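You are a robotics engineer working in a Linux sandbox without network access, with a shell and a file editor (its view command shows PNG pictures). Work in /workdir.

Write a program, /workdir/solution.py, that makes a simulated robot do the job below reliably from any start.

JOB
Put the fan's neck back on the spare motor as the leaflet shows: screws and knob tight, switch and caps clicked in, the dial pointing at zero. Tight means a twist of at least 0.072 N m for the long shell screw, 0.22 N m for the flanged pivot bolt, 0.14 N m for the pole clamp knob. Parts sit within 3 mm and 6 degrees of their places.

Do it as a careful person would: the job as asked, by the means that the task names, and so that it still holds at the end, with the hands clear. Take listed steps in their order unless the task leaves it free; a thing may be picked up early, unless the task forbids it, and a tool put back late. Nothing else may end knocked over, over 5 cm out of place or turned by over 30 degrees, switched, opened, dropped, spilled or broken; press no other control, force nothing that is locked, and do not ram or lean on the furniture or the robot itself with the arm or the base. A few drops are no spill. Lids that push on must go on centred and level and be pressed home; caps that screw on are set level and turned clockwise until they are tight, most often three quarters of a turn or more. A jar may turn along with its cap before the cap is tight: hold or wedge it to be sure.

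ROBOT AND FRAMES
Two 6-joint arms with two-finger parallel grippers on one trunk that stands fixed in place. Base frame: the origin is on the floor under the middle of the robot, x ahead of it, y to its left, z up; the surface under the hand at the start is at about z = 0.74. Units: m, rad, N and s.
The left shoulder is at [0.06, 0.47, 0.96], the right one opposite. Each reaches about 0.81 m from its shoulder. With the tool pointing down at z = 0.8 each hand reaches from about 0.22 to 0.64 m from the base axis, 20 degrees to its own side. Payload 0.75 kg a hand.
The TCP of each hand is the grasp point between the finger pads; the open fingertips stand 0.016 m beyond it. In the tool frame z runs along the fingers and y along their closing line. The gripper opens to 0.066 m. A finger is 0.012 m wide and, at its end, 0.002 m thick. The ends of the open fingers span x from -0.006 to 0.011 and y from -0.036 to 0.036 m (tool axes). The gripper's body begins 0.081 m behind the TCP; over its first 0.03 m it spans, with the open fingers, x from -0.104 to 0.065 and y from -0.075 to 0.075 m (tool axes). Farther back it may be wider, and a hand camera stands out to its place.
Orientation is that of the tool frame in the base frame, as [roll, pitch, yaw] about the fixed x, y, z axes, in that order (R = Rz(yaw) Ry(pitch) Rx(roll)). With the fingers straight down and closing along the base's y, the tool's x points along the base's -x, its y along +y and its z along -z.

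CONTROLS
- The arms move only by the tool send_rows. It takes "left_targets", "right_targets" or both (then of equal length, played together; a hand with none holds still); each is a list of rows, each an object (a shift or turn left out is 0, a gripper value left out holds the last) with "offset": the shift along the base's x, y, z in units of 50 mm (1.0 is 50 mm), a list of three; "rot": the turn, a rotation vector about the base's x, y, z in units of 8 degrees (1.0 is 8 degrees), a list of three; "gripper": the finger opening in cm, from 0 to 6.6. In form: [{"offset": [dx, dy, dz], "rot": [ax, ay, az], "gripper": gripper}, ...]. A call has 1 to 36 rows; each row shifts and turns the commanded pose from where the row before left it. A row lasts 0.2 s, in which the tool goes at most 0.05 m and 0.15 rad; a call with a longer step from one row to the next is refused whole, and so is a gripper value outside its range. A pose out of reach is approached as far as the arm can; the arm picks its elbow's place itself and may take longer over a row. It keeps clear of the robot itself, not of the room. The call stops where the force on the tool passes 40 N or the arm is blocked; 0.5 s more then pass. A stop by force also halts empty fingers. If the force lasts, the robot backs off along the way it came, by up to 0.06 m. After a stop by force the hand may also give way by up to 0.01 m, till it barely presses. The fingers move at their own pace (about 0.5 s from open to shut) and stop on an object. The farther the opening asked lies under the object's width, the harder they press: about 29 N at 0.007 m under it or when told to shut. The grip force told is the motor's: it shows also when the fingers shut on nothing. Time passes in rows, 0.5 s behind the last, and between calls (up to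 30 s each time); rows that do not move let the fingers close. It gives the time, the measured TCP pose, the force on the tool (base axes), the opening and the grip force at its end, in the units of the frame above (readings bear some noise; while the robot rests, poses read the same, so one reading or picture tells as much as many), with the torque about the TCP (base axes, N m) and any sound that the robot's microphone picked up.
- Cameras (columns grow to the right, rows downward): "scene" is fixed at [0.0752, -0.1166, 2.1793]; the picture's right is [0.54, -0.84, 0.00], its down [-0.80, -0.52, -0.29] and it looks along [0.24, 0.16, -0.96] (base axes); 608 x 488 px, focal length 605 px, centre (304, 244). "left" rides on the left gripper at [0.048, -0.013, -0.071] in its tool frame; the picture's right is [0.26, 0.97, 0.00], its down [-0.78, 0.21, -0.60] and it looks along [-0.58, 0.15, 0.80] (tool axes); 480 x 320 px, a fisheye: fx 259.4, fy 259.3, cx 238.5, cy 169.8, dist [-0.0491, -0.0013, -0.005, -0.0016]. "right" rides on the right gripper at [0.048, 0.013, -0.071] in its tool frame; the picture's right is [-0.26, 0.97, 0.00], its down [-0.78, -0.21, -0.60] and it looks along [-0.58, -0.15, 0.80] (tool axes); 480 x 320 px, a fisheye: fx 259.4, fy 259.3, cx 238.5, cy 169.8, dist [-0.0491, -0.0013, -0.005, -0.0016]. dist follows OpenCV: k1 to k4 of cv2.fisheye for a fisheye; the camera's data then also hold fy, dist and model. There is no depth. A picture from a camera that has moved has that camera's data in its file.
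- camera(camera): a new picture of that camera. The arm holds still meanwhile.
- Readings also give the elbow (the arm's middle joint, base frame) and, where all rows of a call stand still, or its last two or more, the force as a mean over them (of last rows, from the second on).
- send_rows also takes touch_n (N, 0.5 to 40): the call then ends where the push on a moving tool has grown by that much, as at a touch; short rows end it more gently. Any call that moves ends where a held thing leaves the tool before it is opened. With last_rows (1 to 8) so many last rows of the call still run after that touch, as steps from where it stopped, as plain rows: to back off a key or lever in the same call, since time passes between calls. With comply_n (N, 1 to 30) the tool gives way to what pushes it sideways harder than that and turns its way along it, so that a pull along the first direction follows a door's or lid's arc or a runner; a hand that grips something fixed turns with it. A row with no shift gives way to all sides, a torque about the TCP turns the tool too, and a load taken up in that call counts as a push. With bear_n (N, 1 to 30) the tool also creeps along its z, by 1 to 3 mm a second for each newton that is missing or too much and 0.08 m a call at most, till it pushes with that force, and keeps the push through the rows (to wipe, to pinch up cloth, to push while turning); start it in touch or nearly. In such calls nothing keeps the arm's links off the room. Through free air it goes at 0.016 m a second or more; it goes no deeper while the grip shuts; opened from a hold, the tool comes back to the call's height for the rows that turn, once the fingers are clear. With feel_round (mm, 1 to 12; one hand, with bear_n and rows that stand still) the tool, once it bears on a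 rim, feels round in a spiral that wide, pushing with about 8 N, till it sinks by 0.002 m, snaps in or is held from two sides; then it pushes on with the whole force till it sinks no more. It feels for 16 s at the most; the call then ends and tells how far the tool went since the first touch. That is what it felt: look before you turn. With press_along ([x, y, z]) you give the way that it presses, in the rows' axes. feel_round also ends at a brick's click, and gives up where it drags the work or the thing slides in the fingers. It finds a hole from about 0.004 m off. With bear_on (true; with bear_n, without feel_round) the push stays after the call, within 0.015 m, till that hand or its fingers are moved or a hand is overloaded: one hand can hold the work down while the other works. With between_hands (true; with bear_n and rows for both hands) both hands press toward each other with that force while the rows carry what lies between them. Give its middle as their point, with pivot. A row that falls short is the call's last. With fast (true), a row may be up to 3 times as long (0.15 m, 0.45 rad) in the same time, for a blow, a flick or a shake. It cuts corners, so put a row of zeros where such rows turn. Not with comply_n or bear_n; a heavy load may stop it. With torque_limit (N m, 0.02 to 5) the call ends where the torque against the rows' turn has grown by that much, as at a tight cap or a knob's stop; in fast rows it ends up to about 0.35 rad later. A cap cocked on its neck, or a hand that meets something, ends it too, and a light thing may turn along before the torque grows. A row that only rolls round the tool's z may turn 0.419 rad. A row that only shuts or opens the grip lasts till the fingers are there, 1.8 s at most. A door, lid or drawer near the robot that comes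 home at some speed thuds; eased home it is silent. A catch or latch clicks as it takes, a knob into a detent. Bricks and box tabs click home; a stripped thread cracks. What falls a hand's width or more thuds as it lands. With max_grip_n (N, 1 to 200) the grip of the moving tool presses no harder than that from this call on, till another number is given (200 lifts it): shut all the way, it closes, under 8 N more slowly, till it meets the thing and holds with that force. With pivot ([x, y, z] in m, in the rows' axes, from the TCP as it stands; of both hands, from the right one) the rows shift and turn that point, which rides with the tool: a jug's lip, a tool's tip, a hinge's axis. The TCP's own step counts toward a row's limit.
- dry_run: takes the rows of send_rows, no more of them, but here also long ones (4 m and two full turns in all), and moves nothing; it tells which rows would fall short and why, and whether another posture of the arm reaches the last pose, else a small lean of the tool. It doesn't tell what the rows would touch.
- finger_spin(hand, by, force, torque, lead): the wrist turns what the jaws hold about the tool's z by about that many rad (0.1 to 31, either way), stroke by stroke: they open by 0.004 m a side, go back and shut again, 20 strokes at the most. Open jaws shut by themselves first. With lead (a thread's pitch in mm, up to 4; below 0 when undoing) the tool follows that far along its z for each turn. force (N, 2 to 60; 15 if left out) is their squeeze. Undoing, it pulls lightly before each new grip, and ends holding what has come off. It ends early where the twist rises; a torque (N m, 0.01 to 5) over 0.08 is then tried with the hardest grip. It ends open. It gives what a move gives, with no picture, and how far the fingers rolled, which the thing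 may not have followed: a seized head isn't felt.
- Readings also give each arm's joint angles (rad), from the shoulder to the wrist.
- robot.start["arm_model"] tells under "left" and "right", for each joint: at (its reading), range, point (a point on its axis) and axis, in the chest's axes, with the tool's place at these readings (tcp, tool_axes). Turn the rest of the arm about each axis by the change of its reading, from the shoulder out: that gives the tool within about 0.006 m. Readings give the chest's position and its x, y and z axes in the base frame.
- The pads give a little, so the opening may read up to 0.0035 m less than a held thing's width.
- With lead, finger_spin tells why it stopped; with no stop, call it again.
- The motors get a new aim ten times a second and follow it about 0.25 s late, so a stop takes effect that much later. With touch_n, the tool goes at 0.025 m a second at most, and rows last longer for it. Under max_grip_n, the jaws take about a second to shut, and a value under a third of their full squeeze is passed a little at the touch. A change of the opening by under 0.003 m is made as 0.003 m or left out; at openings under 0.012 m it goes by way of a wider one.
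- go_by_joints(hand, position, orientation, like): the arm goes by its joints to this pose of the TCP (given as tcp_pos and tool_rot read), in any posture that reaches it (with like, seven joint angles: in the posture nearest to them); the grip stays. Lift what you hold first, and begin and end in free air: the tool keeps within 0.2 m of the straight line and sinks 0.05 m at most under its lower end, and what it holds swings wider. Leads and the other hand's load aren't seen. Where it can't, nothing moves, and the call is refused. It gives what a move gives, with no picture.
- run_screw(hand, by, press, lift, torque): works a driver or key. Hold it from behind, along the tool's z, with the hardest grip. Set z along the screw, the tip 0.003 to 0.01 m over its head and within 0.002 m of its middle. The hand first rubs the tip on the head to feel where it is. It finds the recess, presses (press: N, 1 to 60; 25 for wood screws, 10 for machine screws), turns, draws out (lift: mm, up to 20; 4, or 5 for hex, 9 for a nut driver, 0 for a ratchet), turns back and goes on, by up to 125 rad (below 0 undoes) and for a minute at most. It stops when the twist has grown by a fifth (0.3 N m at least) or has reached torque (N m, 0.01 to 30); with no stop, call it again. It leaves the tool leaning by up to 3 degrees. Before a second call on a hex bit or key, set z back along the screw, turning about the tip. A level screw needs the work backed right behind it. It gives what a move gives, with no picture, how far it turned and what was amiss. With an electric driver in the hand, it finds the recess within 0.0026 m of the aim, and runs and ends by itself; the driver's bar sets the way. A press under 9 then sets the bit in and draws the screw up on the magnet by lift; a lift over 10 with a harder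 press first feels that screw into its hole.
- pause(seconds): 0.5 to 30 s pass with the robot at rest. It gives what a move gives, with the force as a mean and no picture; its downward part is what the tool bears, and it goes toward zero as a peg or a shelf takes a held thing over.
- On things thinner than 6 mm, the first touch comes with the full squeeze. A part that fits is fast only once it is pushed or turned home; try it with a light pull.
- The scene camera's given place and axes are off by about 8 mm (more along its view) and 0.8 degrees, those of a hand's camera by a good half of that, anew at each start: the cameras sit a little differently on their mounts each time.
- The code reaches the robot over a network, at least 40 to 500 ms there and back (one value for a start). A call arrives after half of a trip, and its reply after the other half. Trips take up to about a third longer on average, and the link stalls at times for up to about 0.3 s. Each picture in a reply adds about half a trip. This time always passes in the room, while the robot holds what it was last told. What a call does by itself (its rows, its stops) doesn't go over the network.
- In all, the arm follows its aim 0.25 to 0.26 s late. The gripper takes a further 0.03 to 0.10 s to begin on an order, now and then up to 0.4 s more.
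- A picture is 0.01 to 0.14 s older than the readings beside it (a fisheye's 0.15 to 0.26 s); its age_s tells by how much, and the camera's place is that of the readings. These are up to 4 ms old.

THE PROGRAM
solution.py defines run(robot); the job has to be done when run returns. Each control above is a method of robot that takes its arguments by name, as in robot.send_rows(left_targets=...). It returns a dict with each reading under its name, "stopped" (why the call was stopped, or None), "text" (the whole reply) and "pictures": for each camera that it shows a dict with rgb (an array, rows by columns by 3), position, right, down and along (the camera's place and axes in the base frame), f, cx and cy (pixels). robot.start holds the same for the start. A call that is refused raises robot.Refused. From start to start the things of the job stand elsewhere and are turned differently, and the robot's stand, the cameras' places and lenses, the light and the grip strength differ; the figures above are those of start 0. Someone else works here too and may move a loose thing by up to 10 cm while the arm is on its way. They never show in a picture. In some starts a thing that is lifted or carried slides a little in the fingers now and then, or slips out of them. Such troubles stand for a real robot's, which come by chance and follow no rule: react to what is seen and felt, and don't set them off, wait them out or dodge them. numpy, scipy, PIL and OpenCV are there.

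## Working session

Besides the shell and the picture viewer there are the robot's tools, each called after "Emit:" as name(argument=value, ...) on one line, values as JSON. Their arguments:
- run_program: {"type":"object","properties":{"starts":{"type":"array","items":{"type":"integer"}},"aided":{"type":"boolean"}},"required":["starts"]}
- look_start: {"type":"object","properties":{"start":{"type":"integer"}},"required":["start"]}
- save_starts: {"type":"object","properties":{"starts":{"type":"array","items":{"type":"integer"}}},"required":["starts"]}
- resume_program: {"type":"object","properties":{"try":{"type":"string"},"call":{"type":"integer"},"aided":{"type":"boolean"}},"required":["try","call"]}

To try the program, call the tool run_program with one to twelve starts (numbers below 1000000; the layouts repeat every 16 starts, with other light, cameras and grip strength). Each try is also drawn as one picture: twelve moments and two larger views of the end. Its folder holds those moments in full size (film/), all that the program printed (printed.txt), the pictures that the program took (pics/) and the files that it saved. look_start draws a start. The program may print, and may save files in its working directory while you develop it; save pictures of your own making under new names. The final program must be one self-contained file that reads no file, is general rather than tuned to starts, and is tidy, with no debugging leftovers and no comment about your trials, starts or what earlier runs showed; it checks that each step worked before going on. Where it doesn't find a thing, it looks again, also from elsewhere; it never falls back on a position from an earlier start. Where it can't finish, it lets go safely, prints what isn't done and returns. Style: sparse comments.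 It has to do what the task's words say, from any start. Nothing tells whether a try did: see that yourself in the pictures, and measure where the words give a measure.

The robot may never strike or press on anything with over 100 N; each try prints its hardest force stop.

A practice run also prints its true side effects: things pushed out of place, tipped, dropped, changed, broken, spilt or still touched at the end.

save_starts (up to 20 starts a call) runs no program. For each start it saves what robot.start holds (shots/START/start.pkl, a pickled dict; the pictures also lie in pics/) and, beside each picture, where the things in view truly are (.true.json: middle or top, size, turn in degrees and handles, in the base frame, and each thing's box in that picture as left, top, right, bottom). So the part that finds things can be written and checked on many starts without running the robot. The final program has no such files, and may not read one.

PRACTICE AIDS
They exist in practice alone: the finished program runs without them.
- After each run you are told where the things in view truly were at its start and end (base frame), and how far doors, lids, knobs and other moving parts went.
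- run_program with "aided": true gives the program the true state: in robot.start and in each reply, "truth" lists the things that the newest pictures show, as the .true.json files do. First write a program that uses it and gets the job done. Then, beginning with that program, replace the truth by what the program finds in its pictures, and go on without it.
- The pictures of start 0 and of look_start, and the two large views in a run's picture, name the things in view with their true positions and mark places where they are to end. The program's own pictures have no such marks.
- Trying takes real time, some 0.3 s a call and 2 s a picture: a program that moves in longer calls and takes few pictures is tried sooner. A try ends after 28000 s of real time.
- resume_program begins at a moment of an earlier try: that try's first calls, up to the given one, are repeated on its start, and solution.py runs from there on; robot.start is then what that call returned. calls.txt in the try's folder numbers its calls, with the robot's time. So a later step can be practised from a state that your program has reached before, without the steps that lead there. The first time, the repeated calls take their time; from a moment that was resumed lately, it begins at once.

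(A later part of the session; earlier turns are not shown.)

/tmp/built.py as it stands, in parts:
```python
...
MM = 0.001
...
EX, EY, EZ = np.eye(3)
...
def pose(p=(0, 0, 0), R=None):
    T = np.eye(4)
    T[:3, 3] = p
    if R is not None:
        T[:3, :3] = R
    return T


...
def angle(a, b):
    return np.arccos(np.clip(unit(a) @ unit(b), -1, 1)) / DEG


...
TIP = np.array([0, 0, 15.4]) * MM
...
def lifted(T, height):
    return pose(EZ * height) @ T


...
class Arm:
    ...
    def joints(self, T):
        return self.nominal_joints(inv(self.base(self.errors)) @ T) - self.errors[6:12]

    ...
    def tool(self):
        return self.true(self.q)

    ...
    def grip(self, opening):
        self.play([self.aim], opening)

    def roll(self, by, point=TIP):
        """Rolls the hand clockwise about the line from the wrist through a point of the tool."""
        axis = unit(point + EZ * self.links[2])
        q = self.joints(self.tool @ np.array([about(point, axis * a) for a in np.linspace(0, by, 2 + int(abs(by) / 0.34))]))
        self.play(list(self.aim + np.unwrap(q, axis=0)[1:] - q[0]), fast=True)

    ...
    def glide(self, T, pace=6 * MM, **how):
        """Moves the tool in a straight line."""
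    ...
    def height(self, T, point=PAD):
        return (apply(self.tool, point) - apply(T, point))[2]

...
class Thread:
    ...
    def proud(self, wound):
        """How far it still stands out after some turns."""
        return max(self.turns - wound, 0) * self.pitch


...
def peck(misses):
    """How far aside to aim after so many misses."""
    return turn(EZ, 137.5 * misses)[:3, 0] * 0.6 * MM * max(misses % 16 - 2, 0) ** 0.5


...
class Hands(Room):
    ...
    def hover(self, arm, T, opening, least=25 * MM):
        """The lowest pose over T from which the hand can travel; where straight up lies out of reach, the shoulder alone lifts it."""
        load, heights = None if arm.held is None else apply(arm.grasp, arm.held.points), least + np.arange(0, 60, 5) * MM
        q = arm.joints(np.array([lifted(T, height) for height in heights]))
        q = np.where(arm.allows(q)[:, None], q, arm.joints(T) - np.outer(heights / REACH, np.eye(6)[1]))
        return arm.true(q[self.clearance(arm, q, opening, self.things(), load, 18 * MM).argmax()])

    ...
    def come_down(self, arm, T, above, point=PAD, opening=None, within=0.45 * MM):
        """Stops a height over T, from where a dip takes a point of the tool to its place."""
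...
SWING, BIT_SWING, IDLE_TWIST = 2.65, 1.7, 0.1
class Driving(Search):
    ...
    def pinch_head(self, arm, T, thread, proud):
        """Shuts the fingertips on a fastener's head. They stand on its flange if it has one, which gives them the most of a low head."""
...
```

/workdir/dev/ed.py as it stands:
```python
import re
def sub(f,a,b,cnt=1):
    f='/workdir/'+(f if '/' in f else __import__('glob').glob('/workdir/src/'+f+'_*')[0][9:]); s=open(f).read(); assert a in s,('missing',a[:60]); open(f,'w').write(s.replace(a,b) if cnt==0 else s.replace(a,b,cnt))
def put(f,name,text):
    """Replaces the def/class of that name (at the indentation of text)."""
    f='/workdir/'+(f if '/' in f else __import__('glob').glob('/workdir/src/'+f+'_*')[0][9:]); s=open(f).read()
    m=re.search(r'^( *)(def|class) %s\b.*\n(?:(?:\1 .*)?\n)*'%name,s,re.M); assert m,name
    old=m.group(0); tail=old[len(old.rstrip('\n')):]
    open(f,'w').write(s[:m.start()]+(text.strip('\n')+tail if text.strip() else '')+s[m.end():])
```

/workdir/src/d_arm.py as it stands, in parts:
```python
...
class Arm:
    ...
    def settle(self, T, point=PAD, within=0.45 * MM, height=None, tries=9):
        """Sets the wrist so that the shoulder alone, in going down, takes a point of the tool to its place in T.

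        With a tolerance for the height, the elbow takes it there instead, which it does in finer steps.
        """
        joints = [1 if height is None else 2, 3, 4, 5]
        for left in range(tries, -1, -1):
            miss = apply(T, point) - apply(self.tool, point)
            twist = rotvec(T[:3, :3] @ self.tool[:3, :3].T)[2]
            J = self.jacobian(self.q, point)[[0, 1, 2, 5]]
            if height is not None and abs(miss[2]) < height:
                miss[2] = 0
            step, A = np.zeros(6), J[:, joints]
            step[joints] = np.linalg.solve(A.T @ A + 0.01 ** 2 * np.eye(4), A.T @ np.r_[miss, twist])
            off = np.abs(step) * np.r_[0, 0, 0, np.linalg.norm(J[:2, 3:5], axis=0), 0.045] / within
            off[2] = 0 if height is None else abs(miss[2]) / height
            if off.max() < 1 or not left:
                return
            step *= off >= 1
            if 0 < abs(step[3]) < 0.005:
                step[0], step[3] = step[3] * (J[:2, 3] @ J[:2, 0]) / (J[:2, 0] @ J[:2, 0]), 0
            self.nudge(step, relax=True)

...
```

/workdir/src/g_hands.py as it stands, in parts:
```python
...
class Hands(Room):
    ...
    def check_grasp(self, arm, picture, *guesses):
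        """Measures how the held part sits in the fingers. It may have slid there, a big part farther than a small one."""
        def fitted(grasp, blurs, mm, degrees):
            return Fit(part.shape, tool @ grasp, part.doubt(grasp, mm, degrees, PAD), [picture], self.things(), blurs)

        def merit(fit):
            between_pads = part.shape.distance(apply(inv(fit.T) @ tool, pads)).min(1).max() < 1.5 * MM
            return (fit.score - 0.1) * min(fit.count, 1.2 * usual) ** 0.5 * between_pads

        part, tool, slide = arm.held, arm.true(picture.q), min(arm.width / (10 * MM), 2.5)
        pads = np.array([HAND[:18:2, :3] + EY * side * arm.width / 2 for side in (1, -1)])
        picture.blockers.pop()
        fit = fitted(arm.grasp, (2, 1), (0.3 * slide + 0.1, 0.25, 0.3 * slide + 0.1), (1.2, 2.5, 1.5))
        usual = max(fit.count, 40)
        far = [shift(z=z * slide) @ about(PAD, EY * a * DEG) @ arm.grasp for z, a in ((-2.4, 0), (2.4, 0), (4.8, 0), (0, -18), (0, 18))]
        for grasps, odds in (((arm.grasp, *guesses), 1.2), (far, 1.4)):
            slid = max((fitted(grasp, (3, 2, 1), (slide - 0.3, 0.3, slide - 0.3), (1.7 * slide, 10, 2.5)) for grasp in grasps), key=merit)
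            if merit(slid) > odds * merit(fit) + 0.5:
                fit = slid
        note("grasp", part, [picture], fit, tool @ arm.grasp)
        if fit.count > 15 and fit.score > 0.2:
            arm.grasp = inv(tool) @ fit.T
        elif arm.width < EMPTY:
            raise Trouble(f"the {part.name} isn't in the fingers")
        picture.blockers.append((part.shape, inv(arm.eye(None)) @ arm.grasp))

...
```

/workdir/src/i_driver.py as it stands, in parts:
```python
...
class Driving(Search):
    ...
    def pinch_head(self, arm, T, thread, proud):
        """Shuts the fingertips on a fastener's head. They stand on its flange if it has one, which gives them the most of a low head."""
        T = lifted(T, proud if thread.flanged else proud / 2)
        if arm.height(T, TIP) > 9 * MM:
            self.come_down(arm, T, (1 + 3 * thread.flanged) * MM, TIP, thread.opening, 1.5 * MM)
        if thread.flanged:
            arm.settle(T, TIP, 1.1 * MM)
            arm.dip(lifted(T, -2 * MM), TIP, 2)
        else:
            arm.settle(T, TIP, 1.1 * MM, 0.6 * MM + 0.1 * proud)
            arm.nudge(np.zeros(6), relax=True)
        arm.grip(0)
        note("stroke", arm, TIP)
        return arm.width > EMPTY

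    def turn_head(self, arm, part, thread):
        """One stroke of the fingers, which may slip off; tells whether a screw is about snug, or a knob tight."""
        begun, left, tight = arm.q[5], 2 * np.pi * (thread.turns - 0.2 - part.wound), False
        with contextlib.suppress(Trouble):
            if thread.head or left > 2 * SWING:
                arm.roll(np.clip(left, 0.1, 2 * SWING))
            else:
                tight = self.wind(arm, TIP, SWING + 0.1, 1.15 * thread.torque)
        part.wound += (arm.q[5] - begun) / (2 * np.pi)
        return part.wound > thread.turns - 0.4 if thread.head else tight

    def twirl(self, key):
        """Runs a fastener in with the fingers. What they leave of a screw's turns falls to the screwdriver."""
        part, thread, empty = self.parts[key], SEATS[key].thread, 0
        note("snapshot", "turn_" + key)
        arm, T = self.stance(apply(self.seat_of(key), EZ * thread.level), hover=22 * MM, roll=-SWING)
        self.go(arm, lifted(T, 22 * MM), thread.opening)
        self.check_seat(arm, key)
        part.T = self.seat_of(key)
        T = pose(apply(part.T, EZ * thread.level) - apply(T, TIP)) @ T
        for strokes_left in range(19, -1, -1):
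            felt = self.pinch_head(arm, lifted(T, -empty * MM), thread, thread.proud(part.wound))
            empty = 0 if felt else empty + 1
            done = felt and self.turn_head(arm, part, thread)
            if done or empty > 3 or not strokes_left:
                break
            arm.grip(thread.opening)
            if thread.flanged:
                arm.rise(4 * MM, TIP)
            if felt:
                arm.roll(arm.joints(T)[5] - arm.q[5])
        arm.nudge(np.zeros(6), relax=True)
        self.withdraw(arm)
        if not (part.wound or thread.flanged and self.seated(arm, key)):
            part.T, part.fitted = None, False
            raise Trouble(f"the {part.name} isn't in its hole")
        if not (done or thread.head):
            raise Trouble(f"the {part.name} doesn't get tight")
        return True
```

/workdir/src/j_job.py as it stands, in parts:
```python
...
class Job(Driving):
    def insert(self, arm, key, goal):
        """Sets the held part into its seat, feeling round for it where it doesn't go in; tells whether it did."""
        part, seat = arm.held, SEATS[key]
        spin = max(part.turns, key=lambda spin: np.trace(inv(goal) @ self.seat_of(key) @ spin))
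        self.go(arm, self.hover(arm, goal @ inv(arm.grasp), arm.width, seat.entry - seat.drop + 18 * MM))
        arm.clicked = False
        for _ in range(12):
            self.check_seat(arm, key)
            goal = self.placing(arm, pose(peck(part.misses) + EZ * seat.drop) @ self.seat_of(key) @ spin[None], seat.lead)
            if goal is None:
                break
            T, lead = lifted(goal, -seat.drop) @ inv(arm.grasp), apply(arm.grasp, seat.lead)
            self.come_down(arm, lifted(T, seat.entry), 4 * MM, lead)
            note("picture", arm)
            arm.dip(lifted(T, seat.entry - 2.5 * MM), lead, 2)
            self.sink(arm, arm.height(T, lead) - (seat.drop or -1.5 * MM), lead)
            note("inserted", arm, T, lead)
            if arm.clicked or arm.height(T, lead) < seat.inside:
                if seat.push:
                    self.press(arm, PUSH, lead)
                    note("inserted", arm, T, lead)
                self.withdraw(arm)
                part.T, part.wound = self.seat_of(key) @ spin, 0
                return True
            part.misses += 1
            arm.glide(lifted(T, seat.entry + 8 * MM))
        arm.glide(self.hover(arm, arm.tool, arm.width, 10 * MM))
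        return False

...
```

```bash
cd /workdir; W=170 dev/L 037_start117 "STEP screw1" "STEP washer" | head -120
```

```text
476 769s STEP screw1 real 949 cpu 69
476 769s route left shell screw 1.76 left direct tilt 38 slope 0 w 8 open 15
479 776s refine left shell screw n 98 score 0.49 moved -0.1,0.2,-0.0 -0.2,0.2,0.0 est-true 0.1,0.2,-0.1 tilt 0/0 yaw 0/-90.0
486 784s gripped -0.8,0.8,-2.0 rot 0.3,0.3,-0.2 F -3.0,4.3,2.1 w 8.1 z 56.7
499 795s grasp left shell screw n 122 score 0.66 moved 0.4,-0.2,-0.3 -1.4,-1.2,-0.0 est-true 0.1,-0.3,0.2 tilt 2/0 yaw 0/-90.0
502 800s grasp left shell screw n 123 score 0.60 moved -0.0,-0.0,-0.0 -0.3,-0.0,-0.0 est-true 0.5,-0.2,0.0 tilt 0/2 yaw -46/-136.0
502 800s refine upper shell n 472 score 0.55 moved 0.7,0.3,0.0 -0.2,0.0,0.2 est-true 0.6,0.7,-0.0 tilt 0/0 yaw -1/-92.0
518 815s inserted 0.3,-1.3,39.9 rot 0.1,-0.3,-0.1 F -1.8,1.3,8.9 w 8.1 z 158.1
520 816s grasp left shell screw n 124 score 0.61 moved 0.2,1.4,0.2 4.1,-0.4,0.0 est-true 1.2,0.5,-0.2 tilt 4/7 yaw -46/-136.0
520 816s refine upper shell n 460 score 0.50 moved 0.5,0.5,0.2 -0.3,0.2,0.8 est-true 0.1,1.1,0.2 tilt 0/0 yaw -0/-90.0
523 821s grasp left shell screw n 122 score 0.61 moved -0.8,1.1,0.0 3.0,2.3,0.0 est-true 0.1,-0.3,-0.7 tilt 2/4 yaw 0/-90.0
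537 839s inserted 0.3,-0.5,14.6 rot -0.0,-0.1,0.1 F 1.8,-0.3,8.1 w 8.1 z 132.2
541 843s refine left shell screw n 54 score 0.18 moved -0.0,0.3,-2.3 -0.4,-0.0,0.0 est-true 0.3,2.0,-17.5 tilt 1/4 yaw -45/-135.0
541 843s refine left shell screw n 67 score 0.36 moved 0.7,-3.0,12.7 6.7,1.4,-0.0 est-true 1.0,-1.3,-2.5 tilt 7/4 yaw -45/-135.0
547 854s refine left shell screw n 253 score 0.37 moved 0.6,-1.6,14.7 1.4,-0.1,-0.0 est-true 0.9,0.1,-0.5 tilt 1/4 yaw -45/-135.0
547 854s refine left shell screw n 249 score 0.45 moved 0.5,-0.4,14.6 5.2,0.1,-0.0 est-true 0.9,1.3,-0.6 tilt 5/4 yaw -45/-135.0
547 854s STEP turn_screw1 real 1077 cpu 73
551 859s refine upper shell n 513 score 0.61 moved 0.0,-0.4,0.1 0.2,-0.2,0.0 est-true 0.1,0.7,0.2 tilt 0/0 yaw -0/-91.0
556 864s stroke q5 -2.60 w 7.6 Fz 0 -0.4,-1.2,1.3 tw 0.01 [0.438, 0.166, 0.842] -135.00
566 879s stroke q5 -2.59 w 8.1 Fz 0 -0.2,-0.1,0.1 tw 0.04 [0.439, 0.162, 0.835] -63.00
567 882s TEXT stopped in row 9 (left hand): the held thing left the tool; the commanded pose is now the measured one
581 896s stroke q5 -2.59 w 8.1 Fz 0 0.6,-1.6,1.9 tw 0.03 [0.44, 0.163, 0.837] -156.00
595 915s stroke q5 -2.60 w 8.1 Fz -1 -0.1,-3.0,2.2 tw 0.01 [0.435, 0.164, 0.838] -113.00
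609 934s stroke q5 -2.62 w 7.8 Fz 0 -0.8,0.3,0.1 tw -0.03 [0.438, 0.165, 0.832] -86.00
616 947s stroke q5 -2.63 w 7.8 Fz -1 0.4,0.5,-1.6 tw 0.01 [0.439, 0.166, 0.832] -30.00
623 959s stroke q5 -2.62 w 8.1 Fz 0 -0.4,-0.2,-1.4 tw 0.02 [0.438, 0.166, 0.831] 25.00
630 972s stroke q5 -2.62 w 7.8 Fz -1 -0.8,-0.5,-1.5 tw 0.01 [0.438, 0.165, 0.83] 80.00
635 979s RESULT screw1 est-true 0.4,1.3,-3.0 tilt 0/0 yaw -0/-63.0
635 979s STEP screw2 real 1280 cpu 74
635 979s route right shell screw 0.91 right direct tilt 30 slope 0 w 8 open 15
640 992s refine right shell screw n 97 score 0.42 moved 0.1,0.3,-0.0 -0.3,0.0,0.0 est-true 0.3,0.3,-0.1 tilt 0/0 yaw 0/-90.0
645 997s gripped -0.6,0.4,0.3 rot 0.1,-0.0,-0.1 F -9.6,-8.9,4.7 w 7.8 z 59.5
659 1009s grasp right shell screw n 115 score 0.46 moved 1.0,-0.2,-0.2 -0.1,-3.1,0.0 est-true 0.8,0.1,-0.9 tilt 3/2 yaw 0/-90.0
662 1014s grasp right shell screw n 116 score 0.60 moved -0.2,0.0,0.1 -0.1,0.3,0.0 est-true 0.4,1.6,-0.5 tilt 2/1 yaw 45/-46.0
662 1014s refine upper shell n 332 score 0.52 moved -0.5,-1.1,0.2 0.3,0.0,-0.6 est-true -0.4,-0.4,0.4 tilt 0/0 yaw -1/-91.0
681 1035s inserted 0.9,1.1,14.2 rot 0.1,-0.3,0.4 F 5.4,7.9,10.1 w 7.8 z 135.2
685 1039s refine right shell screw n 66 score 0.17 moved -0.5,0.2,1.9 -0.3,-0.5,0.0 est-true -0.5,0.5,-12.9 tilt 0/4 yaw 44/-46.0
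685 1039s refine right shell screw n 73 score 0.43 moved 3.6,2.5,9.0 -5.3,0.1,0.0 est-true 3.6,2.8,-5.7 tilt 5/4 yaw 44/-46.0
693 1058s refine right shell screw n 152 score 0.33 moved -0.5,-1.2,0.9 1.2,-0.7,-0.0 est-true -0.5,-0.9,-13.9 tilt 1/4 yaw 44/-46.0
693 1058s refine right shell screw n 155 score 0.34 moved 0.0,-1.5,0.7 0.7,-2.6,0.0 est-true -0.0,-1.2,-14.1 tilt 3/4 yaw 44/-46.0
693 1058s STEP turn_screw2 real 1351 cpu 78
697 1066s refine upper shell n 263 score 0.43 moved -0.1,-1.0,0.3 -0.2,-0.2,-0.3 est-true 0.5,-1.4,0.7 tilt 0/0 yaw -1/-91.0
702 1071s stroke q5 -2.60 w 7.6 Fz -0 -0.2,-1.8,1.7 tw 0.03 [0.437, 0.096, 0.842] -49.00
711 1085s stroke q5 -2.59 w 8.1 Fz -0 0.3,1.4,0.2 tw 0.01 [0.437, 0.097, 0.832] 14.00
718 1098s stroke q5 -2.60 w 7.8 Fz 1 1.1,1.2,-0.8 tw 0.01 [0.438, 0.096, 0.832] 71.00
724 1110s stroke q5 -2.60 w 7.8 Fz 1 1.4,1.8,-0.6 tw 0.01 [0.438, 0.095, 0.831] 128.00
738 1128s stroke q5 -2.60 w 7.8 Fz 0 1.4,-0.5,-1.0 tw 0.00 [0.438, 0.094, 0.83] -176.00
744 1140s stroke q5 -2.59 w 8.1 Fz -0 0.8,2.4,-2.5 tw -0.01 [0.438, 0.095, 0.83] -120.00
750 1152s stroke q5 -2.60 w 7.6 Fz -0 1.9,1.7,-1.5 tw 0.03 [0.438, 0.095, 0.829] -63.00
755 1160s STEP drive_screw1 real 1440 cpu 78
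760 1174s refine screwdriver n 254 score 0.64 moved -1.2,-0.1,1.0 0.6,-0.3,-0.5 est-true 0.6,-3.1,1.0 tilt 1/86 yaw 12/83.0
764 1178s gripped -0.3,0.9,-1.0 rot -0.2,0.1,0.1 F -0.2,0.5,0.3 w 25.5 z 116.7
776 1189s grasp screwdriver n 358 score 0.70 moved 0.1,-0.0,-0.4 -0.0,-1.0,-0.4 est-true 0.6,-3.3,1.7 tilt 2/86 yaw 11/66.0
779 1194s grasp screwdriver n 357 score 0.56 moved -0.0,0.1,-0.3 -0.2,-0.2,-0.3 est-true 2.4,-3.0,1.3 tilt 2/87 yaw 38/86.0
782 1199s refine screwdriver n 325 score 0.61 moved 0.5,-1.4,-1.2 -0.0,0.1,-1.7 est-true 2.9,-3.3,-0.9 tilt 2/87 yaw 37/85.0
783 1202s refused it found no way there; nothing moved
790 1208s gripped -0.6,-0.2,-0.6 rot 0.1,0.1,-0.1 F 3.1,-6.0,0.9 w 29.7 z 221.4
793 1211s grasp screwdriver n 388 score 0.56 moved 0.3,-0.0,1.9 0.2,-0.2,-0.2 est-true 2.7,-3.8,1.0 tilt 3/86 yaw 36/83.0
798 1223s grasp screwdriver n 393 score 0.52 moved 0.2,0.0,0.0 -0.0,-0.2,-0.0 est-true 2.4,4.8,0.3 tilt 0/86 yaw 147/-133.0
798 1223s refine upper shell n 286 score 0.57 moved -0.1,-1.5,-0.0 -0.2,-0.0,1.1 est-true -0.6,0.1,0.7 tilt 0/0 yaw 0/-90.0
806 1230s grasp screwdriver n 392 score 0.50 moved -0.1,0.0,-0.0 0.0,0.1,-0.0 est-true 3.9,3.9,0.3 tilt 0/86 yaw 146/-128.0
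806 1230s refine upper shell n 277 score 0.58 moved 0.7,-0.2,-0.0 -0.0,-0.0,0.5 est-true 0.1,-0.1,0.7 tilt 0/0 yaw 1/-90.0
821 1244s stroke q5 -1.64 w 29.7 Fz 9 0.4,0.7,0.8 tw -0.00 [0.438, 0.164, 0.83] -62.00 1 0 151
827 1249s stroke q5 -0.12 w 29.7 Fz 5 -0.4,-0.2,-0.0 tw 0.11 [0.437, 0.165, 0.83] -123.00 0 6 3 6 12 8 11 -1
838 1261s grasp screwdriver n 393 score 0.51 moved -0.0,0.1,0.1 0.1,0.0,-0.0 est-true 3.7,4.5,0.3 tilt 1/87 yaw 146/-137.0
838 1261s refine upper shell n 237 score 0.56 moved 0.0,0.0,-0.0 -0.0,-0.0,0.6 est-true 1.1,-0.1,0.7 tilt 0/0 yaw 1/-89.0
842 1265s grasp screwdriver n 391 score 0.50 moved -0.0,0.0,-0.0 0.0,0.0,-0.0 est-true 3.6,4.6,0.0 tilt 0/87 yaw 146/-126.0
842 1265s refine upper shell n 232 score 0.58 moved 0.1,0.4,0.0 0.1,0.1,0.2 est-true 0.2,0.3,0.7 tilt 0/0 yaw 1/-89.0
848 1271s stroke q5 -1.65 w 29.7 Fz 8 0.6,-0.1,-0.3 tw 0.01 [0.437, 0.165, 0.83] -121.00 0 1 150
854 1276s stroke q5 -0.30 w 29.7 Fz 9 0.3,-1.0,-0.2 tw 0.08 [0.438, 0.164, 0.83] 162.00 0 11 6 12 10 8 8 1
864 1288s grasp screwdriver n 391 score 0.51 moved 0.1,-0.1,0.0 -0.1,-0.1,0.0 est-true 3.3,4.3,0.0 tilt 0/87 yaw 146/-133.0
864 1288s refine upper shell n 230 score 0.57 moved -0.4,-0.3,-0.0 -0.0,0.2,-0.2 est-true -0.1,0.0,0.7 tilt 0/0 yaw 1/-89.0
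867 1290s grasp screwdriver n 392 score 0.54 moved -0.1,0.0,0.0 0.0,0.1,0.0 est-true 2.9,3.9,0.4 tilt 0/87 yaw 146/-128.0
867 1290s refine upper shell n 234 score 0.58 moved 0.0,-0.3,0.0 0.0,0.0,0.0 est-true -0.1,-0.3,0.7 tilt 0/0 yaw 1/-89.0
875 1298s stroke q5 -1.65 w 29.7 Fz 10 0.3,-0.1,0.4 tw -0.01 [0.437, 0.165, 0.829] 165.00 1 0 150
880 1302s stroke q5 -0.24 w 29.7 Fz 11 0.1,0.1,0.1 tw 0.03 [0.438, 0.164, 0.829] 118.00 0 8 5 4 5 3 3
891 1315s grasp screwdriver n 392 score 0.51 moved -0.1,-0.2,0.0 -0.2,0.1,0.0 est-true 2.7,4.8,0.2 tilt 1/87 yaw 146/-137.0
891 1315s refine upper shell n 217 score 0.57 moved -0.2,0.4,-0.0 0.0,0.1,-0.0 est-true -0.3,1.0,0.7 tilt 0/0 yaw 1/-89.0
902 1324s grasp screwdriver n 393 score 0.54 moved -0.0,0.0,-0.0 0.0,0.0,0.2 est-true 2.9,4.5,-0.0 tilt 0/86 yaw 147/-126.0
902 1324s refine upper shell n 230 score 0.57 moved -0.1,-0.1,-0.0 -0.0,0.0,0.3 est-true 0.6,-0.0,0.7 tilt 0/0 yaw 2/-89.0
918 1339s stroke q5 -1.64 w 29.7 Fz 9 0.7,-0.4,0.6 tw 0.01 [0.437, 0.165, 0.829] 118.00 1 0 150
923 1344s stroke q5 -0.25 w 29.7 Fz 14 0.7,-0.0,-0.2 tw 0.04 [0.437, 0.165, 0.829] 63.00 0 6 7 3 8 4 0
935 1357s grasp screwdriver n 394 score 0.50 moved -0.1,0.0,0.1 0.0,0.1,-0.1 est-true 3.2,5.0,0.5 tilt 0/86 yaw 146/-136.0
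935 1357s refine upper shell n 218 score 0.59 moved 0.6,0.1,0.0 0.1,-0.1,0.1 est-true 1.2,0.0,0.7 tilt 0/0 yaw 2/-89.0
941 1362s grasp screwdriver n 392 score 0.50 moved -0.0,0.0,0.0 0.0,0.0,0.0 est-true 3.2,4.8,0.5 tilt 0/86 yaw 146/-131.0
941 1362s refine upper shell n 232 score 0.57 moved -0.1,-0.1,-0.0 -0.1,0.1,0.1 est-true 1.1,-0.1,0.7 tilt 0/0 yaw 2/-89.0
947 1368s stroke q5 -1.65 w 29.7 Fz 9 0.0,-0.6,-0.6 tw 0.03 [0.437, 0.165, 0.829] 60.00 1 1 150
960 1380s stroke q5 1.87 w 29.7 Fz 8 -0.3,-0.6,-1.2 tw 0.09 [0.438, 0.164, 0.829] -141.00 0 4 4 7 6 8 6 10 7 5 4 7 7 9 1
971 1396s grasp screwdriver n 392 score 0.51 moved 0.1,-0.4,0.1 -0.5,-0.0,0.2 est-true 3.5,4.2,0.2 tilt 0/86 yaw 147/-133.0
971 1396s refine upper shell n 214 score 0.60 moved -0.1,-0.6,-0.0 -0.0,0.1,-0.3 est-true 0.0,0.3,0.7 tilt 0/0 yaw 1/-90.0
976 1401s grasp screwdriver n 394 score 0.51 moved -0.1,0.0,-0.0 0.0,0.1,0.1 est-true 3.8,4.3,0.8 tilt 0/86 yaw 147/-128.0
976 1401s refine upper shell n 221 score 0.59 moved 0.4,-0.0,0.0 -0.0,0.0,-0.3 est-true 0.4,0.3,0.7 tilt 1/0 yaw 1/-90.0
982 1407s stroke q5 -1.65 w 29.7 Fz 12 0.5,0.6,-0.4 tw 0.02 [0.438, 0.164, 0.829] -138.00 2 0 150
997 1420s stroke q5 1.93 w 29.7 Fz 10 -1.1,-1.8,-1.5 tw 0.11 [0.438, 0.164, 0.828] 30.00 0 7 8 8 10 5 8 10 13 5 5 10 10 9 7 11 5
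1008 1436s grasp screwdriver n 393 score 0.48 moved -0.1,-0.7,0.3 -0.9,0.1,0.2 est-true 3.0,4.8,0.0 tilt 1/85 yaw 147/-121.0
1008 1436s refine upper shell n 217 score 0.58 moved -0.9,-0.3,-0.0 -0.1,0.1,-0.0 est-true -0.5,0.0,0.7 tilt 1/0 yaw 1/-90.0
1018 1446s grasp screwdriver n 399 score 0.49 moved -0.0,0.0,0.2 0.2,0.0,0.4 est-true 3.4,4.7,0.5 tilt 1/85 yaw 147/-120.0
1018 1446s refine upper shell n 209 score 0.56 moved 0.6,0.5,0.0 0.1,-0.1,-0.1 est-true 0.1,0.6,0.7 tilt 1/0 yaw 1/-90.0
1021 1449s stroke q5 -1.64 w 29.7 Fz 11 -0.7,-0.7,1.3 tw 0.01 [0.438, 0.164, 0.828] 32.00 4 -1 150
1027 1454s stroke q5 -0.14 w 29.4 Fz 6 -0.3,0.9,-0.3 tw 0.05 [0.437, 0.164, 0.828] -21.00 0 7 10 8 6 9 5 -1
1037 1466s grasp screwdriver n 397 score 0.51 moved 0.1,0.1,-0.0 0.1,-0.1,0.0 est-true 3.2,3.5,0.5 tilt 0/86 yaw 147/-129.0
1037 1466s refine upper shell n 216 score 0.53 moved -0.4,-0.4,-0.0 -0.1,0.1,0.3 est-true -0.3,0.1,0.7 tilt 1/0 yaw 1/-89.0
1047 1474s grasp screwdriver n 398 score 0.49 moved -0.0,0.2,-0.0 0.3,-0.0,-0.3 est-true 3.9,4.4,-0.4 tilt 1/86 yaw 147/-119.0
1047 1474s refine upper shell n 213 score 0.55 moved 0.9,-0.3,-0.0 -0.0,-0.1,0.0 est-true 0.6,0.8,0.7 tilt 1/0 yaw 1/-89.0
1055 1482s stroke q5 -1.64 w 29.4 Fz 11 3.0,-2.1,2.3 tw -0.01 [0.438, 0.163, 0.828] -24.00 3 -1 150
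1060 1486s stroke q5 -0.33 w 29.7 Fz 11 2.5,-3.8,1.5 tw 0.05 [0.438, 0.163, 0.828] -72.00 0 6 9 7 8 5 0
1070 1498s grasp screwdriver n 401 score 0.49 moved -0.4,-0.6,0.1 -0.7,0.5,0.1 est-true 3.6,4.4,0.9 tilt 1/85 yaw 147/-127.0
1070 1498s refine upper shell n 202 score 0.54 moved -0.1,-0.1,0.0 -0.0,0.0,-0.1 est-true 0.5,0.8,0.7 tilt 1/0 yaw 1/-89.0
1073 1500s grasp screwdriver n 401 score 0.49 moved -0.0,-0.0,0.0 0.0,0.0,0.1 est-true 3.1,4.4,0.1 tilt 1/85 yaw 147/-116.0
1073 1500s refine upper shell n 204 score 0.53 moved -0.1,-0.2,-0.0 -0.1,0.0,0.0 est-true 0.4,0.6,0.7 tilt 1/0 yaw 1/-89.0
1080 1507s stroke q5 -1.65 w 29.4 Fz 8 0.4,0.7,0.0 tw 0.01 [0.438, 0.163, 0.828] -72.00 5 -1 150
1093 1519s stroke q5 1.87 w 29.4 Fz 3 0.7,1.0,-1.2 tw 0.05 [0.438, 0.164, 0.828] 130.00 0 6 -2 5 6 6 4 4 12 4 9 5 7 5 1
1104 1535s grasp screwdriver n 401 score 0.48 moved -0.0,-0.1,0.0 -0.1,0.0,0.1 est-true 3.0,4.1,0.4 tilt 1/85 yaw 147/-121.0
1104 1535s refine upper shell n 202 score 0.57 moved -0.1,0.4,0.0 0.1,-0.0,-0.0 est-true 0.3,-0.0,0.7 tilt 1/0 yaw 1/-89.0
1110 1540s grasp screwdriver n 400 score 0.48 moved 0.0,-0.0,-0.0 -0.0,-0.0,0.0 est-true 2.9,4.7,1.2 tilt 1/85 yaw 148/-118.0
1110 1540s refine upper shell n 209 score 0.57 moved 0.2,-0.0,0.0 0.1,-0.1,-0.0 est-true 0.6,-0.0,0.7 tilt 1/0 yaw 1/-89.0
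1122 1552s stroke q5 -1.65 w 29.4 Fz 13 0.3,1.0,-0.4 tw 0.01 [0.438, 0.164, 0.828] 133.00 6 -1 150
1136 1564s stroke q5 1.91 w 29.4 Fz 9 -0.3,-1.1,-2.0 tw 0.10 [0.438, 0.164, 0.827] -58.00 0 8 4 3 6 4 8 10 7 8 11 10 6 6 10 6
1149 1582s grasp screwdriver n 400 score 0.50 moved 0.0,-0.6,-0.1 -1.1,-0.0,-0.2 est-true 3.2,4.6,-0.4 tilt 2/85 yaw 147/-121.0
1149 1582s refine upper shell n 202 score 0.54 moved -0.2,0.4,-0.0 -0.0,0.1,-0.0 est-true 0.3,0.4,0.7 tilt 1/0 yaw 1/-89.0
```

```bash
cd /workdir/dev; cat > /tmp/e.py <<'EOF'
from ed import *
sub('i','''        if arm.height(T, TIP) > 9 * MM:
            self.come_down(arm, T, (1 + 3''','''        if arm.height(T, TIP) > 9 * MM or angle(arm.tool[:3, 2], T[:3, 2]) > 3:
            self.come_down(arm, T, (1 + 3''')
sub('i','''    def turn_head(self''','''    def unhook(self, arm, T, thread):
        """Stirs a screw that has caught on the rim of its thread, till it sinks out of the fingers' reach."""
        for tries in range(10):
            if not self.pinch_head(arm, pose(peck(2 * tries) / 2 + EZ * (thread.proud(0) + 4 * MM)) @ T, thread, 0):
                break
            with contextlib.suppress(Trouble):
                arm.roll(SWING)
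            arm.grip(thread.opening)
            arm.roll(arm.joints(T)[5] - arm.q[5])
        arm.grip(thread.opening)

    def turn_head(self''')
sub('i','''        for strokes_left in range(19''','''        if part.slender:
            self.unhook(arm, T, thread)
        for strokes_left in range(19''')
sub('d','''            if height is not None and abs(miss[2]) < height:''','''            if height is not None and (abs(miss[2]) < height or left < tries / 2):''')
sub('g','''        for grasps, odds in (((arm.grasp, *guesses), 1.2), (far, 1.4)):''','''        for grasps, odds in () if part.slender else (((arm.grasp, *guesses), 1.2), (far, 1.4)):''')
sub('g','''arm.glide(lifted(T, seat.entry + 8 * MM))''','''arm.glide(self.hover(arm, T, arm.width, seat.entry + 15 * MM) if part.slender else lifted(T, seat.entry + 8 * MM))''')
EOF
PYTHONPATH=. python /tmp/e.py; W=170 ./L 037_start113 "STEP bush" "STEP cap" | head -90
```

```text
1294 1662s STEP bush real 1919 cpu 94
1294 1662s route cord bush 0.16 left direct tilt 8 slope 0 w 16 open 23
1299 1673s refine cord bush n 127 score 0.56 moved -0.4,0.1,0.1 0.3,0.2,0.0 est-true 0.2,0.5,-0.1 tilt 0/0 yaw -90/-122.0
1307 1680s gripped -0.1,0.4,-3.0 rot 0.2,0.3,-0.1 F -16.7,18.1,3.6 w 9.9 z 23.2
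1309 1681s grasp cord bush n 58 score 0.13 moved -0.3,0.4,-0.3 0.1,-0.0,-0.0 est-true 0.8,-0.3,-0.1 tilt 0/0 yaw -90/-123.0
1312 1685s grasp cord bush n 80 score 0.31 moved -0.5,0.4,-0.6 -0.0,-0.0,0.0 est-true 0.4,0.1,0.2 tilt 0/0 yaw -76/-109.0
1312 1685s refine upper shell n 345 score 0.45 moved 0.6,0.4,0.1 0.0,-0.1,0.3 est-true 0.4,-0.1,0.7 tilt 0/0 yaw -0/-91.0
1324 1695s inserted 0.9,0.3,6.1 rot -0.0,-0.1,-0.2 F -3.5,1.8,10.7 w 14.6 z 136.4
1326 1696s grasp cord bush n 82 score 0.34 moved 0.1,0.0,-0.1 0.2,0.6,-0.0 est-true 0.1,-0.2,0.1 tilt 1/0 yaw -76/-109.0
1326 1696s refine upper shell n 339 score 0.33 moved 1.0,-1.1,0.6 -0.3,-0.8,0.2 est-true 1.3,-1.1,1.3 tilt 1/0 yaw -0/-91.0
1334 1702s inserted -0.1,0.1,4.0 rot -0.3,0.2,-0.3 F -2.5,1.4,10.2 w 14.6 z 135.9
1342 1709s inserted -3.4,1.4,-3.5 rot 0.2,0.8,-0.3 F -5.4,4.6,4.6 w 14.3 z 128.3
1343 1710s TEXT heard: thud
1346 1713s refine cord bush n 123 score 0.10 moved -0.8,0.4,-0.4 -0.1,-0.1,-0.0 est-true 18.4,-175.7,108.3 tilt 1/90 yaw -75/-120.0
1346 1713s refine cord bush n 132 score 0.36 moved 10.6,5.0,2.1 -0.6,-5.4,0.0 est-true 29.7,-171.1,110.8 tilt 6/90 yaw -75/-120.0
1354 1728s refine cord bush n 402 score 0.13 moved -1.7,-0.3,-0.2 0.2,-0.1,0.0 est-true 17.4,-176.4,108.6 tilt 1/90 yaw -75/-120.0
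1354 1728s refine cord bush n 224 score 0.27 moved -0.6,0.2,-13.0 -4.6,-0.1,0.1 est-true 18.5,-175.9,95.7 tilt 5/90 yaw -75/-120.0
1354 1728s route cord bush 6.24 left via tilt 1 slope 1 w 16 open 23
1359 1748s refine cord bush n 71 score 0.41 moved -1.6,-1.1,-0.0 0.1,-0.1,0.0 est-true 16.9,-177.0,95.7 tilt 5/90 yaw -75/-120.0
1369 1756s gripped -0.7,-1.1,0.9 rot -0.1,-0.2,-0.3 F -7.9,6.7,5.8 w 15.0 z 121.8
1370 1758s TEXT stopped in row 5 (left hand): the held thing left the tool; the commanded pose is now the measured one
1371 1759s TROUBLE the left arm was stopped
1376 1764s refine cord bush n 121 score 0.23 moved -0.6,0.0,-0.1 -0.2,-0.1,-0.0 est-true 18.5,-176.1,108.7 tilt 1/90 yaw -75/-120.0
1376 1764s refine cord bush n 115 score 0.24 moved -3.3,1.8,-2.0 -1.4,-1.2,-0.0 est-true 15.8,-174.3,106.7 tilt 3/90 yaw -75/-120.0
1393 1781s inserted -1.5,1.9,-12.8 rot 0.5,0.4,-0.3 F -11.4,10.8,-1.7 w 7.8 z 128.2
1451 1911s route cord bush 0.01 left via tilt 0 slope 0 w 16 open 23
1454 1919s refine cord bush n 128 score 0.34 moved -1.0,0.1,0.0 -0.0,-0.0,1.0 est-true -0.3,-0.3,-0.5 tilt 90/90 yaw -121/-120.0
1464 1928s gripped 0.2,0.2,-1.1 rot -0.2,-0.1,0.5 F -5.0,2.0,4.4 w 9.9 z 19.5
1466 1930s grasp cord bush n 91 score 0.16 moved -0.1,-0.0,-0.1 0.1,0.1,0.2 est-true -0.5,-0.2,-0.4 tilt 90/90 yaw -122/-122.0
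1477 1945s refine cord bush n 109 score 0.47 moved -0.1,-0.3,0.0 -0.0,0.0,0.1 est-true 0.4,0.3,0.0 tilt 90/90 yaw -45/-45.0
1477 1945s route cord bush 2.17 left direct tilt 45 slope 0 w 16 open 23
1480 1954s refine cord bush n 129 score 0.61 moved 0.5,0.7,-0.2 0.0,-0.0,0.6 est-true 0.9,1.0,-0.2 tilt 90/90 yaw -44/-45.0
1493 1965s gripped 0.3,0.2,0.2 rot 0.4,0.3,0.3 F -4.6,1.0,4.6 w 9.9 z 19.3
1495 1967s grasp cord bush n 50 score 0.16 moved -0.1,-0.2,1.1 -4.4,4.4,-0.1 est-true 0.5,0.5,0.5 tilt 96/93 yaw -45/-45.0
1498 1973s grasp cord bush n 136 score 0.40 moved 2.5,1.0,1.5 9.0,-16.2,0.3 est-true 2.4,1.0,2.2 tilt 19/4 yaw -46/-63.0
1498 1973s refine upper shell n 181 score 0.31 moved -0.9,0.5,-0.1 -0.0,0.2,-0.1 est-true 0.4,-0.6,1.1 tilt 1/0 yaw -0/-91.0
1514 1987s inserted -0.0,-0.4,5.5 rot -0.4,0.1,0.3 F -2.8,3.5,8.2 w 15.0 z 135.9
1516 1988s grasp cord bush n 135 score 0.11 moved 0.1,0.1,0.0 0.3,-0.2,0.0 est-true 3.6,1.8,0.6 tilt 1/22 yaw -45/-63.0
1516 1988s refine upper shell n 206 score 0.37 moved 0.2,-0.1,0.1 -0.1,0.1,-0.1 est-true 0.6,-0.7,1.2 tilt 1/0 yaw -0/-91.0
1527 1997s inserted 1.3,0.7,5.5 rot 0.1,-0.3,0.3 F 0.2,-2.9,10.4 w 15.0 z 135.7
1529 1998s grasp cord bush n 135 score 0.19 moved 0.2,0.1,0.1 0.3,-0.5,0.0 est-true 3.3,1.7,0.5 tilt 1/22 yaw -45/-63.0
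1529 1998s refine upper shell n 211 score 0.46 moved -1.0,-0.3,-0.1 -0.0,0.4,-0.3 est-true -0.4,-1.0,1.1 tilt 1/0 yaw -1/-91.0
1544 2010s inserted -0.4,0.7,6.9 rot 0.5,-0.5,-0.2 F 0.0,0.5,8.4 w 15.0 z 136.7
1546 2011s grasp cord bush n 135 score 0.20 moved 0.2,0.1,0.1 0.2,-0.6,0.0 est-true 4.4,1.5,1.5 tilt 1/23 yaw -45/-64.0
1546 2011s refine upper shell n 213 score 0.42 moved 1.4,1.0,0.2 0.1,-0.4,0.1 est-true 1.1,0.0,1.3 tilt 1/0 yaw -1/-91.0
1554 2018s inserted 0.4,-0.8,5.6 rot 0.1,-0.4,-0.0 F 4.8,-7.2,8.6 w 15.0 z 136.0
1556 2019s grasp cord bush n 135 score 0.17 moved 0.0,0.1,0.0 0.3,0.0,0.0 est-true 3.3,2.0,1.1 tilt 1/22 yaw -46/-64.0
1556 2019s refine upper shell n 218 score 0.44 moved -0.5,-0.2,-0.0 0.1,0.0,-0.1 est-true 0.6,-0.2,1.3 tilt 1/0 yaw -1/-91.0
1565 2026s inserted 0.2,1.0,5.1 rot 0.9,-0.2,-0.2 F -10.0,11.7,8.3 w 15.0 z 135.4
1567 2027s grasp cord bush n 135 score 0.21 moved 0.1,0.2,-0.0 0.8,-1.0,0.0 est-true 3.9,1.7,1.0 tilt 1/22 yaw -46/-64.0
1567 2027s refine upper shell n 224 score 0.43 moved 0.3,-0.4,-0.0 -0.0,0.0,-0.2 est-true 0.9,-0.6,1.3 tilt 1/0 yaw -1/-91.0
1586 2043s inserted 1.1,1.2,4.6 rot -0.0,0.4,0.2 F -8.1,9.8,9.2 w 15.0 z 135.2
1588 2044s grasp cord bush n 141 score 0.21 moved -0.1,0.1,0.0 0.4,-0.4,0.0 est-true 3.3,2.4,0.5 tilt 1/24 yaw -46/-64.0
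1588 2044s refine upper shell n 226 score 0.44 moved -0.5,-0.1,-0.0 0.1,0.1,-0.0 est-true 0.4,-0.6,1.2 tilt 0/0 yaw -1/-91.0
1596 2050s inserted 0.3,-0.4,6.5 rot 0.0,0.1,0.2 F 3.1,-5.5,9.0 w 15.0 z 137.0
1598 2051s grasp cord bush n 149 score 0.18 moved 0.1,-0.1,0.0 -0.3,-0.0,-0.0 est-true 4.0,1.4,1.0 tilt 1/24 yaw -46/-64.0
1598 2051s refine upper shell n 222 score 0.48 moved 0.0,0.4,-0.0 0.1,0.1,0.0 est-true 0.5,-0.3,1.2 tilt 0/0 yaw -1/-91.0
1609 2060s inserted 0.6,0.9,4.5 rot 0.1,-0.2,0.1 F -1.2,0.7,8.7 w 15.0 z 134.8
1611 2061s grasp cord bush n 155 score 0.17 moved 0.2,-0.1,3.2 0.8,-0.5,0.0 est-true 3.5,1.7,4.2 tilt 1/25 yaw -45/-63.0
1611 2061s refine upper shell n 222 score 0.44 moved -0.2,-0.1,-0.0 0.1,0.1,-0.0 est-true 0.2,-0.4,1.2 tilt 0/0 yaw -1/-91.0
1629 2076s inserted 1.3,0.2,6.2 rot 0.3,-0.1,-0.6 F 3.7,-4.8,9.7 w 15.0 z 136.5
1631 2077s grasp cord bush n 149 score 0.18 moved -0.3,-0.2,0.1 2.6,-6.5,0.1 est-true 3.6,2.0,0.9 tilt 7/24 yaw -46/-64.0
1631 2077s refine upper shell n 219 score 0.41 moved 0.5,0.0,-0.0 0.1,-0.0,0.0 est-true 0.8,-0.4,1.2 tilt 0/0 yaw -1/-91.0
1639 2084s inserted 0.3,0.6,6.7 rot 0.1,-0.3,-0.2 F -6.7,7.0,8.1 w 15.0 z 137.0
1641 2084s grasp cord bush n 149 score 0.18 moved 0.1,0.1,-0.0 0.4,-0.6,0.0 est-true 3.4,2.5,0.3 tilt 1/25 yaw -46/-64.0
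1641 2084s refine upper shell n 234 score 0.41 moved -0.2,-0.1,-0.2 -0.0,0.4,-0.1 est-true 0.5,-0.5,1.0 tilt 0/0 yaw -1/-91.0
1648 2090s inserted 0.6,-1.3,6.2 rot -0.3,-0.3,-0.1 F 2.9,-5.7,9.1 w 15.0 z 135.9
1650 2091s grasp cord bush n 149 score 0.19 moved 0.1,-0.1,0.1 0.1,-0.2,-0.0 est-true 4.2,1.8,0.7 tilt 0/25 yaw -46/-64.0
1650 2091s refine upper shell n 222 score 0.45 moved 0.4,0.2,0.1 0.1,-0.3,0.1 est-true 0.9,-0.2,1.1 tilt 0/0 yaw -1/-91.0
1666 2104s inserted 1.9,1.5,7.0 rot 0.4,0.1,-0.0 F -0.2,0.1,10.6 w 15.0 z 137.1
1678 2120s refine cord bush n 136 score 0.22 moved -3.1,3.4,0.0 0.0,-0.0,0.0 est-true -6.1,-2.2,0.9 tilt 0/90 yaw -30/-48.0
1678 2120s TROUBLE the cord bush doesn't lie as it was set down
1692 2150s route cord bush 0.11 right via tilt 8 slope 0 w 16 open 23
1695 2156s refine cord bush n 148 score 0.42 moved -0.1,-0.4,0.1 0.2,-0.2,0.7 est-true -0.2,-0.3,-0.6 tilt 90/90 yaw -48/-48.0
1695 2156s Traceback (most recent call last):
  File "solution.py", line 2542, in run
    try: main(job)
         ~~~~^^^^^
  File "solution.py", line 2557, in main
    else: job.fit_part(key)
          ~~~~~~~~~~~~^^^^^
  File "solution.py", line 2398, in fit_part
    self.persist(key, self.mount)
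    ~~~~~~~~~~~~^^^^^^^^^^^^^^^^^
  File "solution.py", line 2382, in persist
    if step(key):
       ~~~~^^^^^
  File "solution.py", line 2393, in mount
    return self.advance(key) and (not SEATS[key].thread or self.twirl(key))
           ~~~~~~~~~~~~^^^^^Traceback (most recent call last):
  File "/tmp/e.py", line 22, in <module>
    sub('g','''arm.glide(lifted(T, seat.entry + 8 * MM))''','''arm.glide(self.hover(arm, T, arm.width, seat.entry + 15 * MM) if part.slender else lifted(T, seat.entry + 8 * MM))''')
    ~~~^^^^^^^^^^^^^^^^^^^^^^^^^^^^^^^^^^^^^^^^^^^^^^^^^^^^^^^^^^^^^^^^^^^^^^^^^^^^^^^^^^^^^^^^^^^^^^^^^^^^^^^^^^^^^^^^^^^^^^^^^^^^^^^^^^^^^^^^^^^^^^^^^^^^^^^^^^^^^^^^^^^^^^^^^^^^^^
  File "/workdir/dev/ed.py", line 3, in sub
    f='/workdir/'+(f if '/' in f else __import__('glob').glob('/workdir/src/'+f+'_*')[0][9:]); s=open(f).read(); assert a in s,('missing',a[:60]); open(f,'w').write(s.replace(a,b) if cnt==0 else s.replace(a,b,cnt))
                                                                                                                        ^^^^^^
AssertionError: ('missing', 'arm.glide(lifted(T, seat.entry + 8 * MM))')
```

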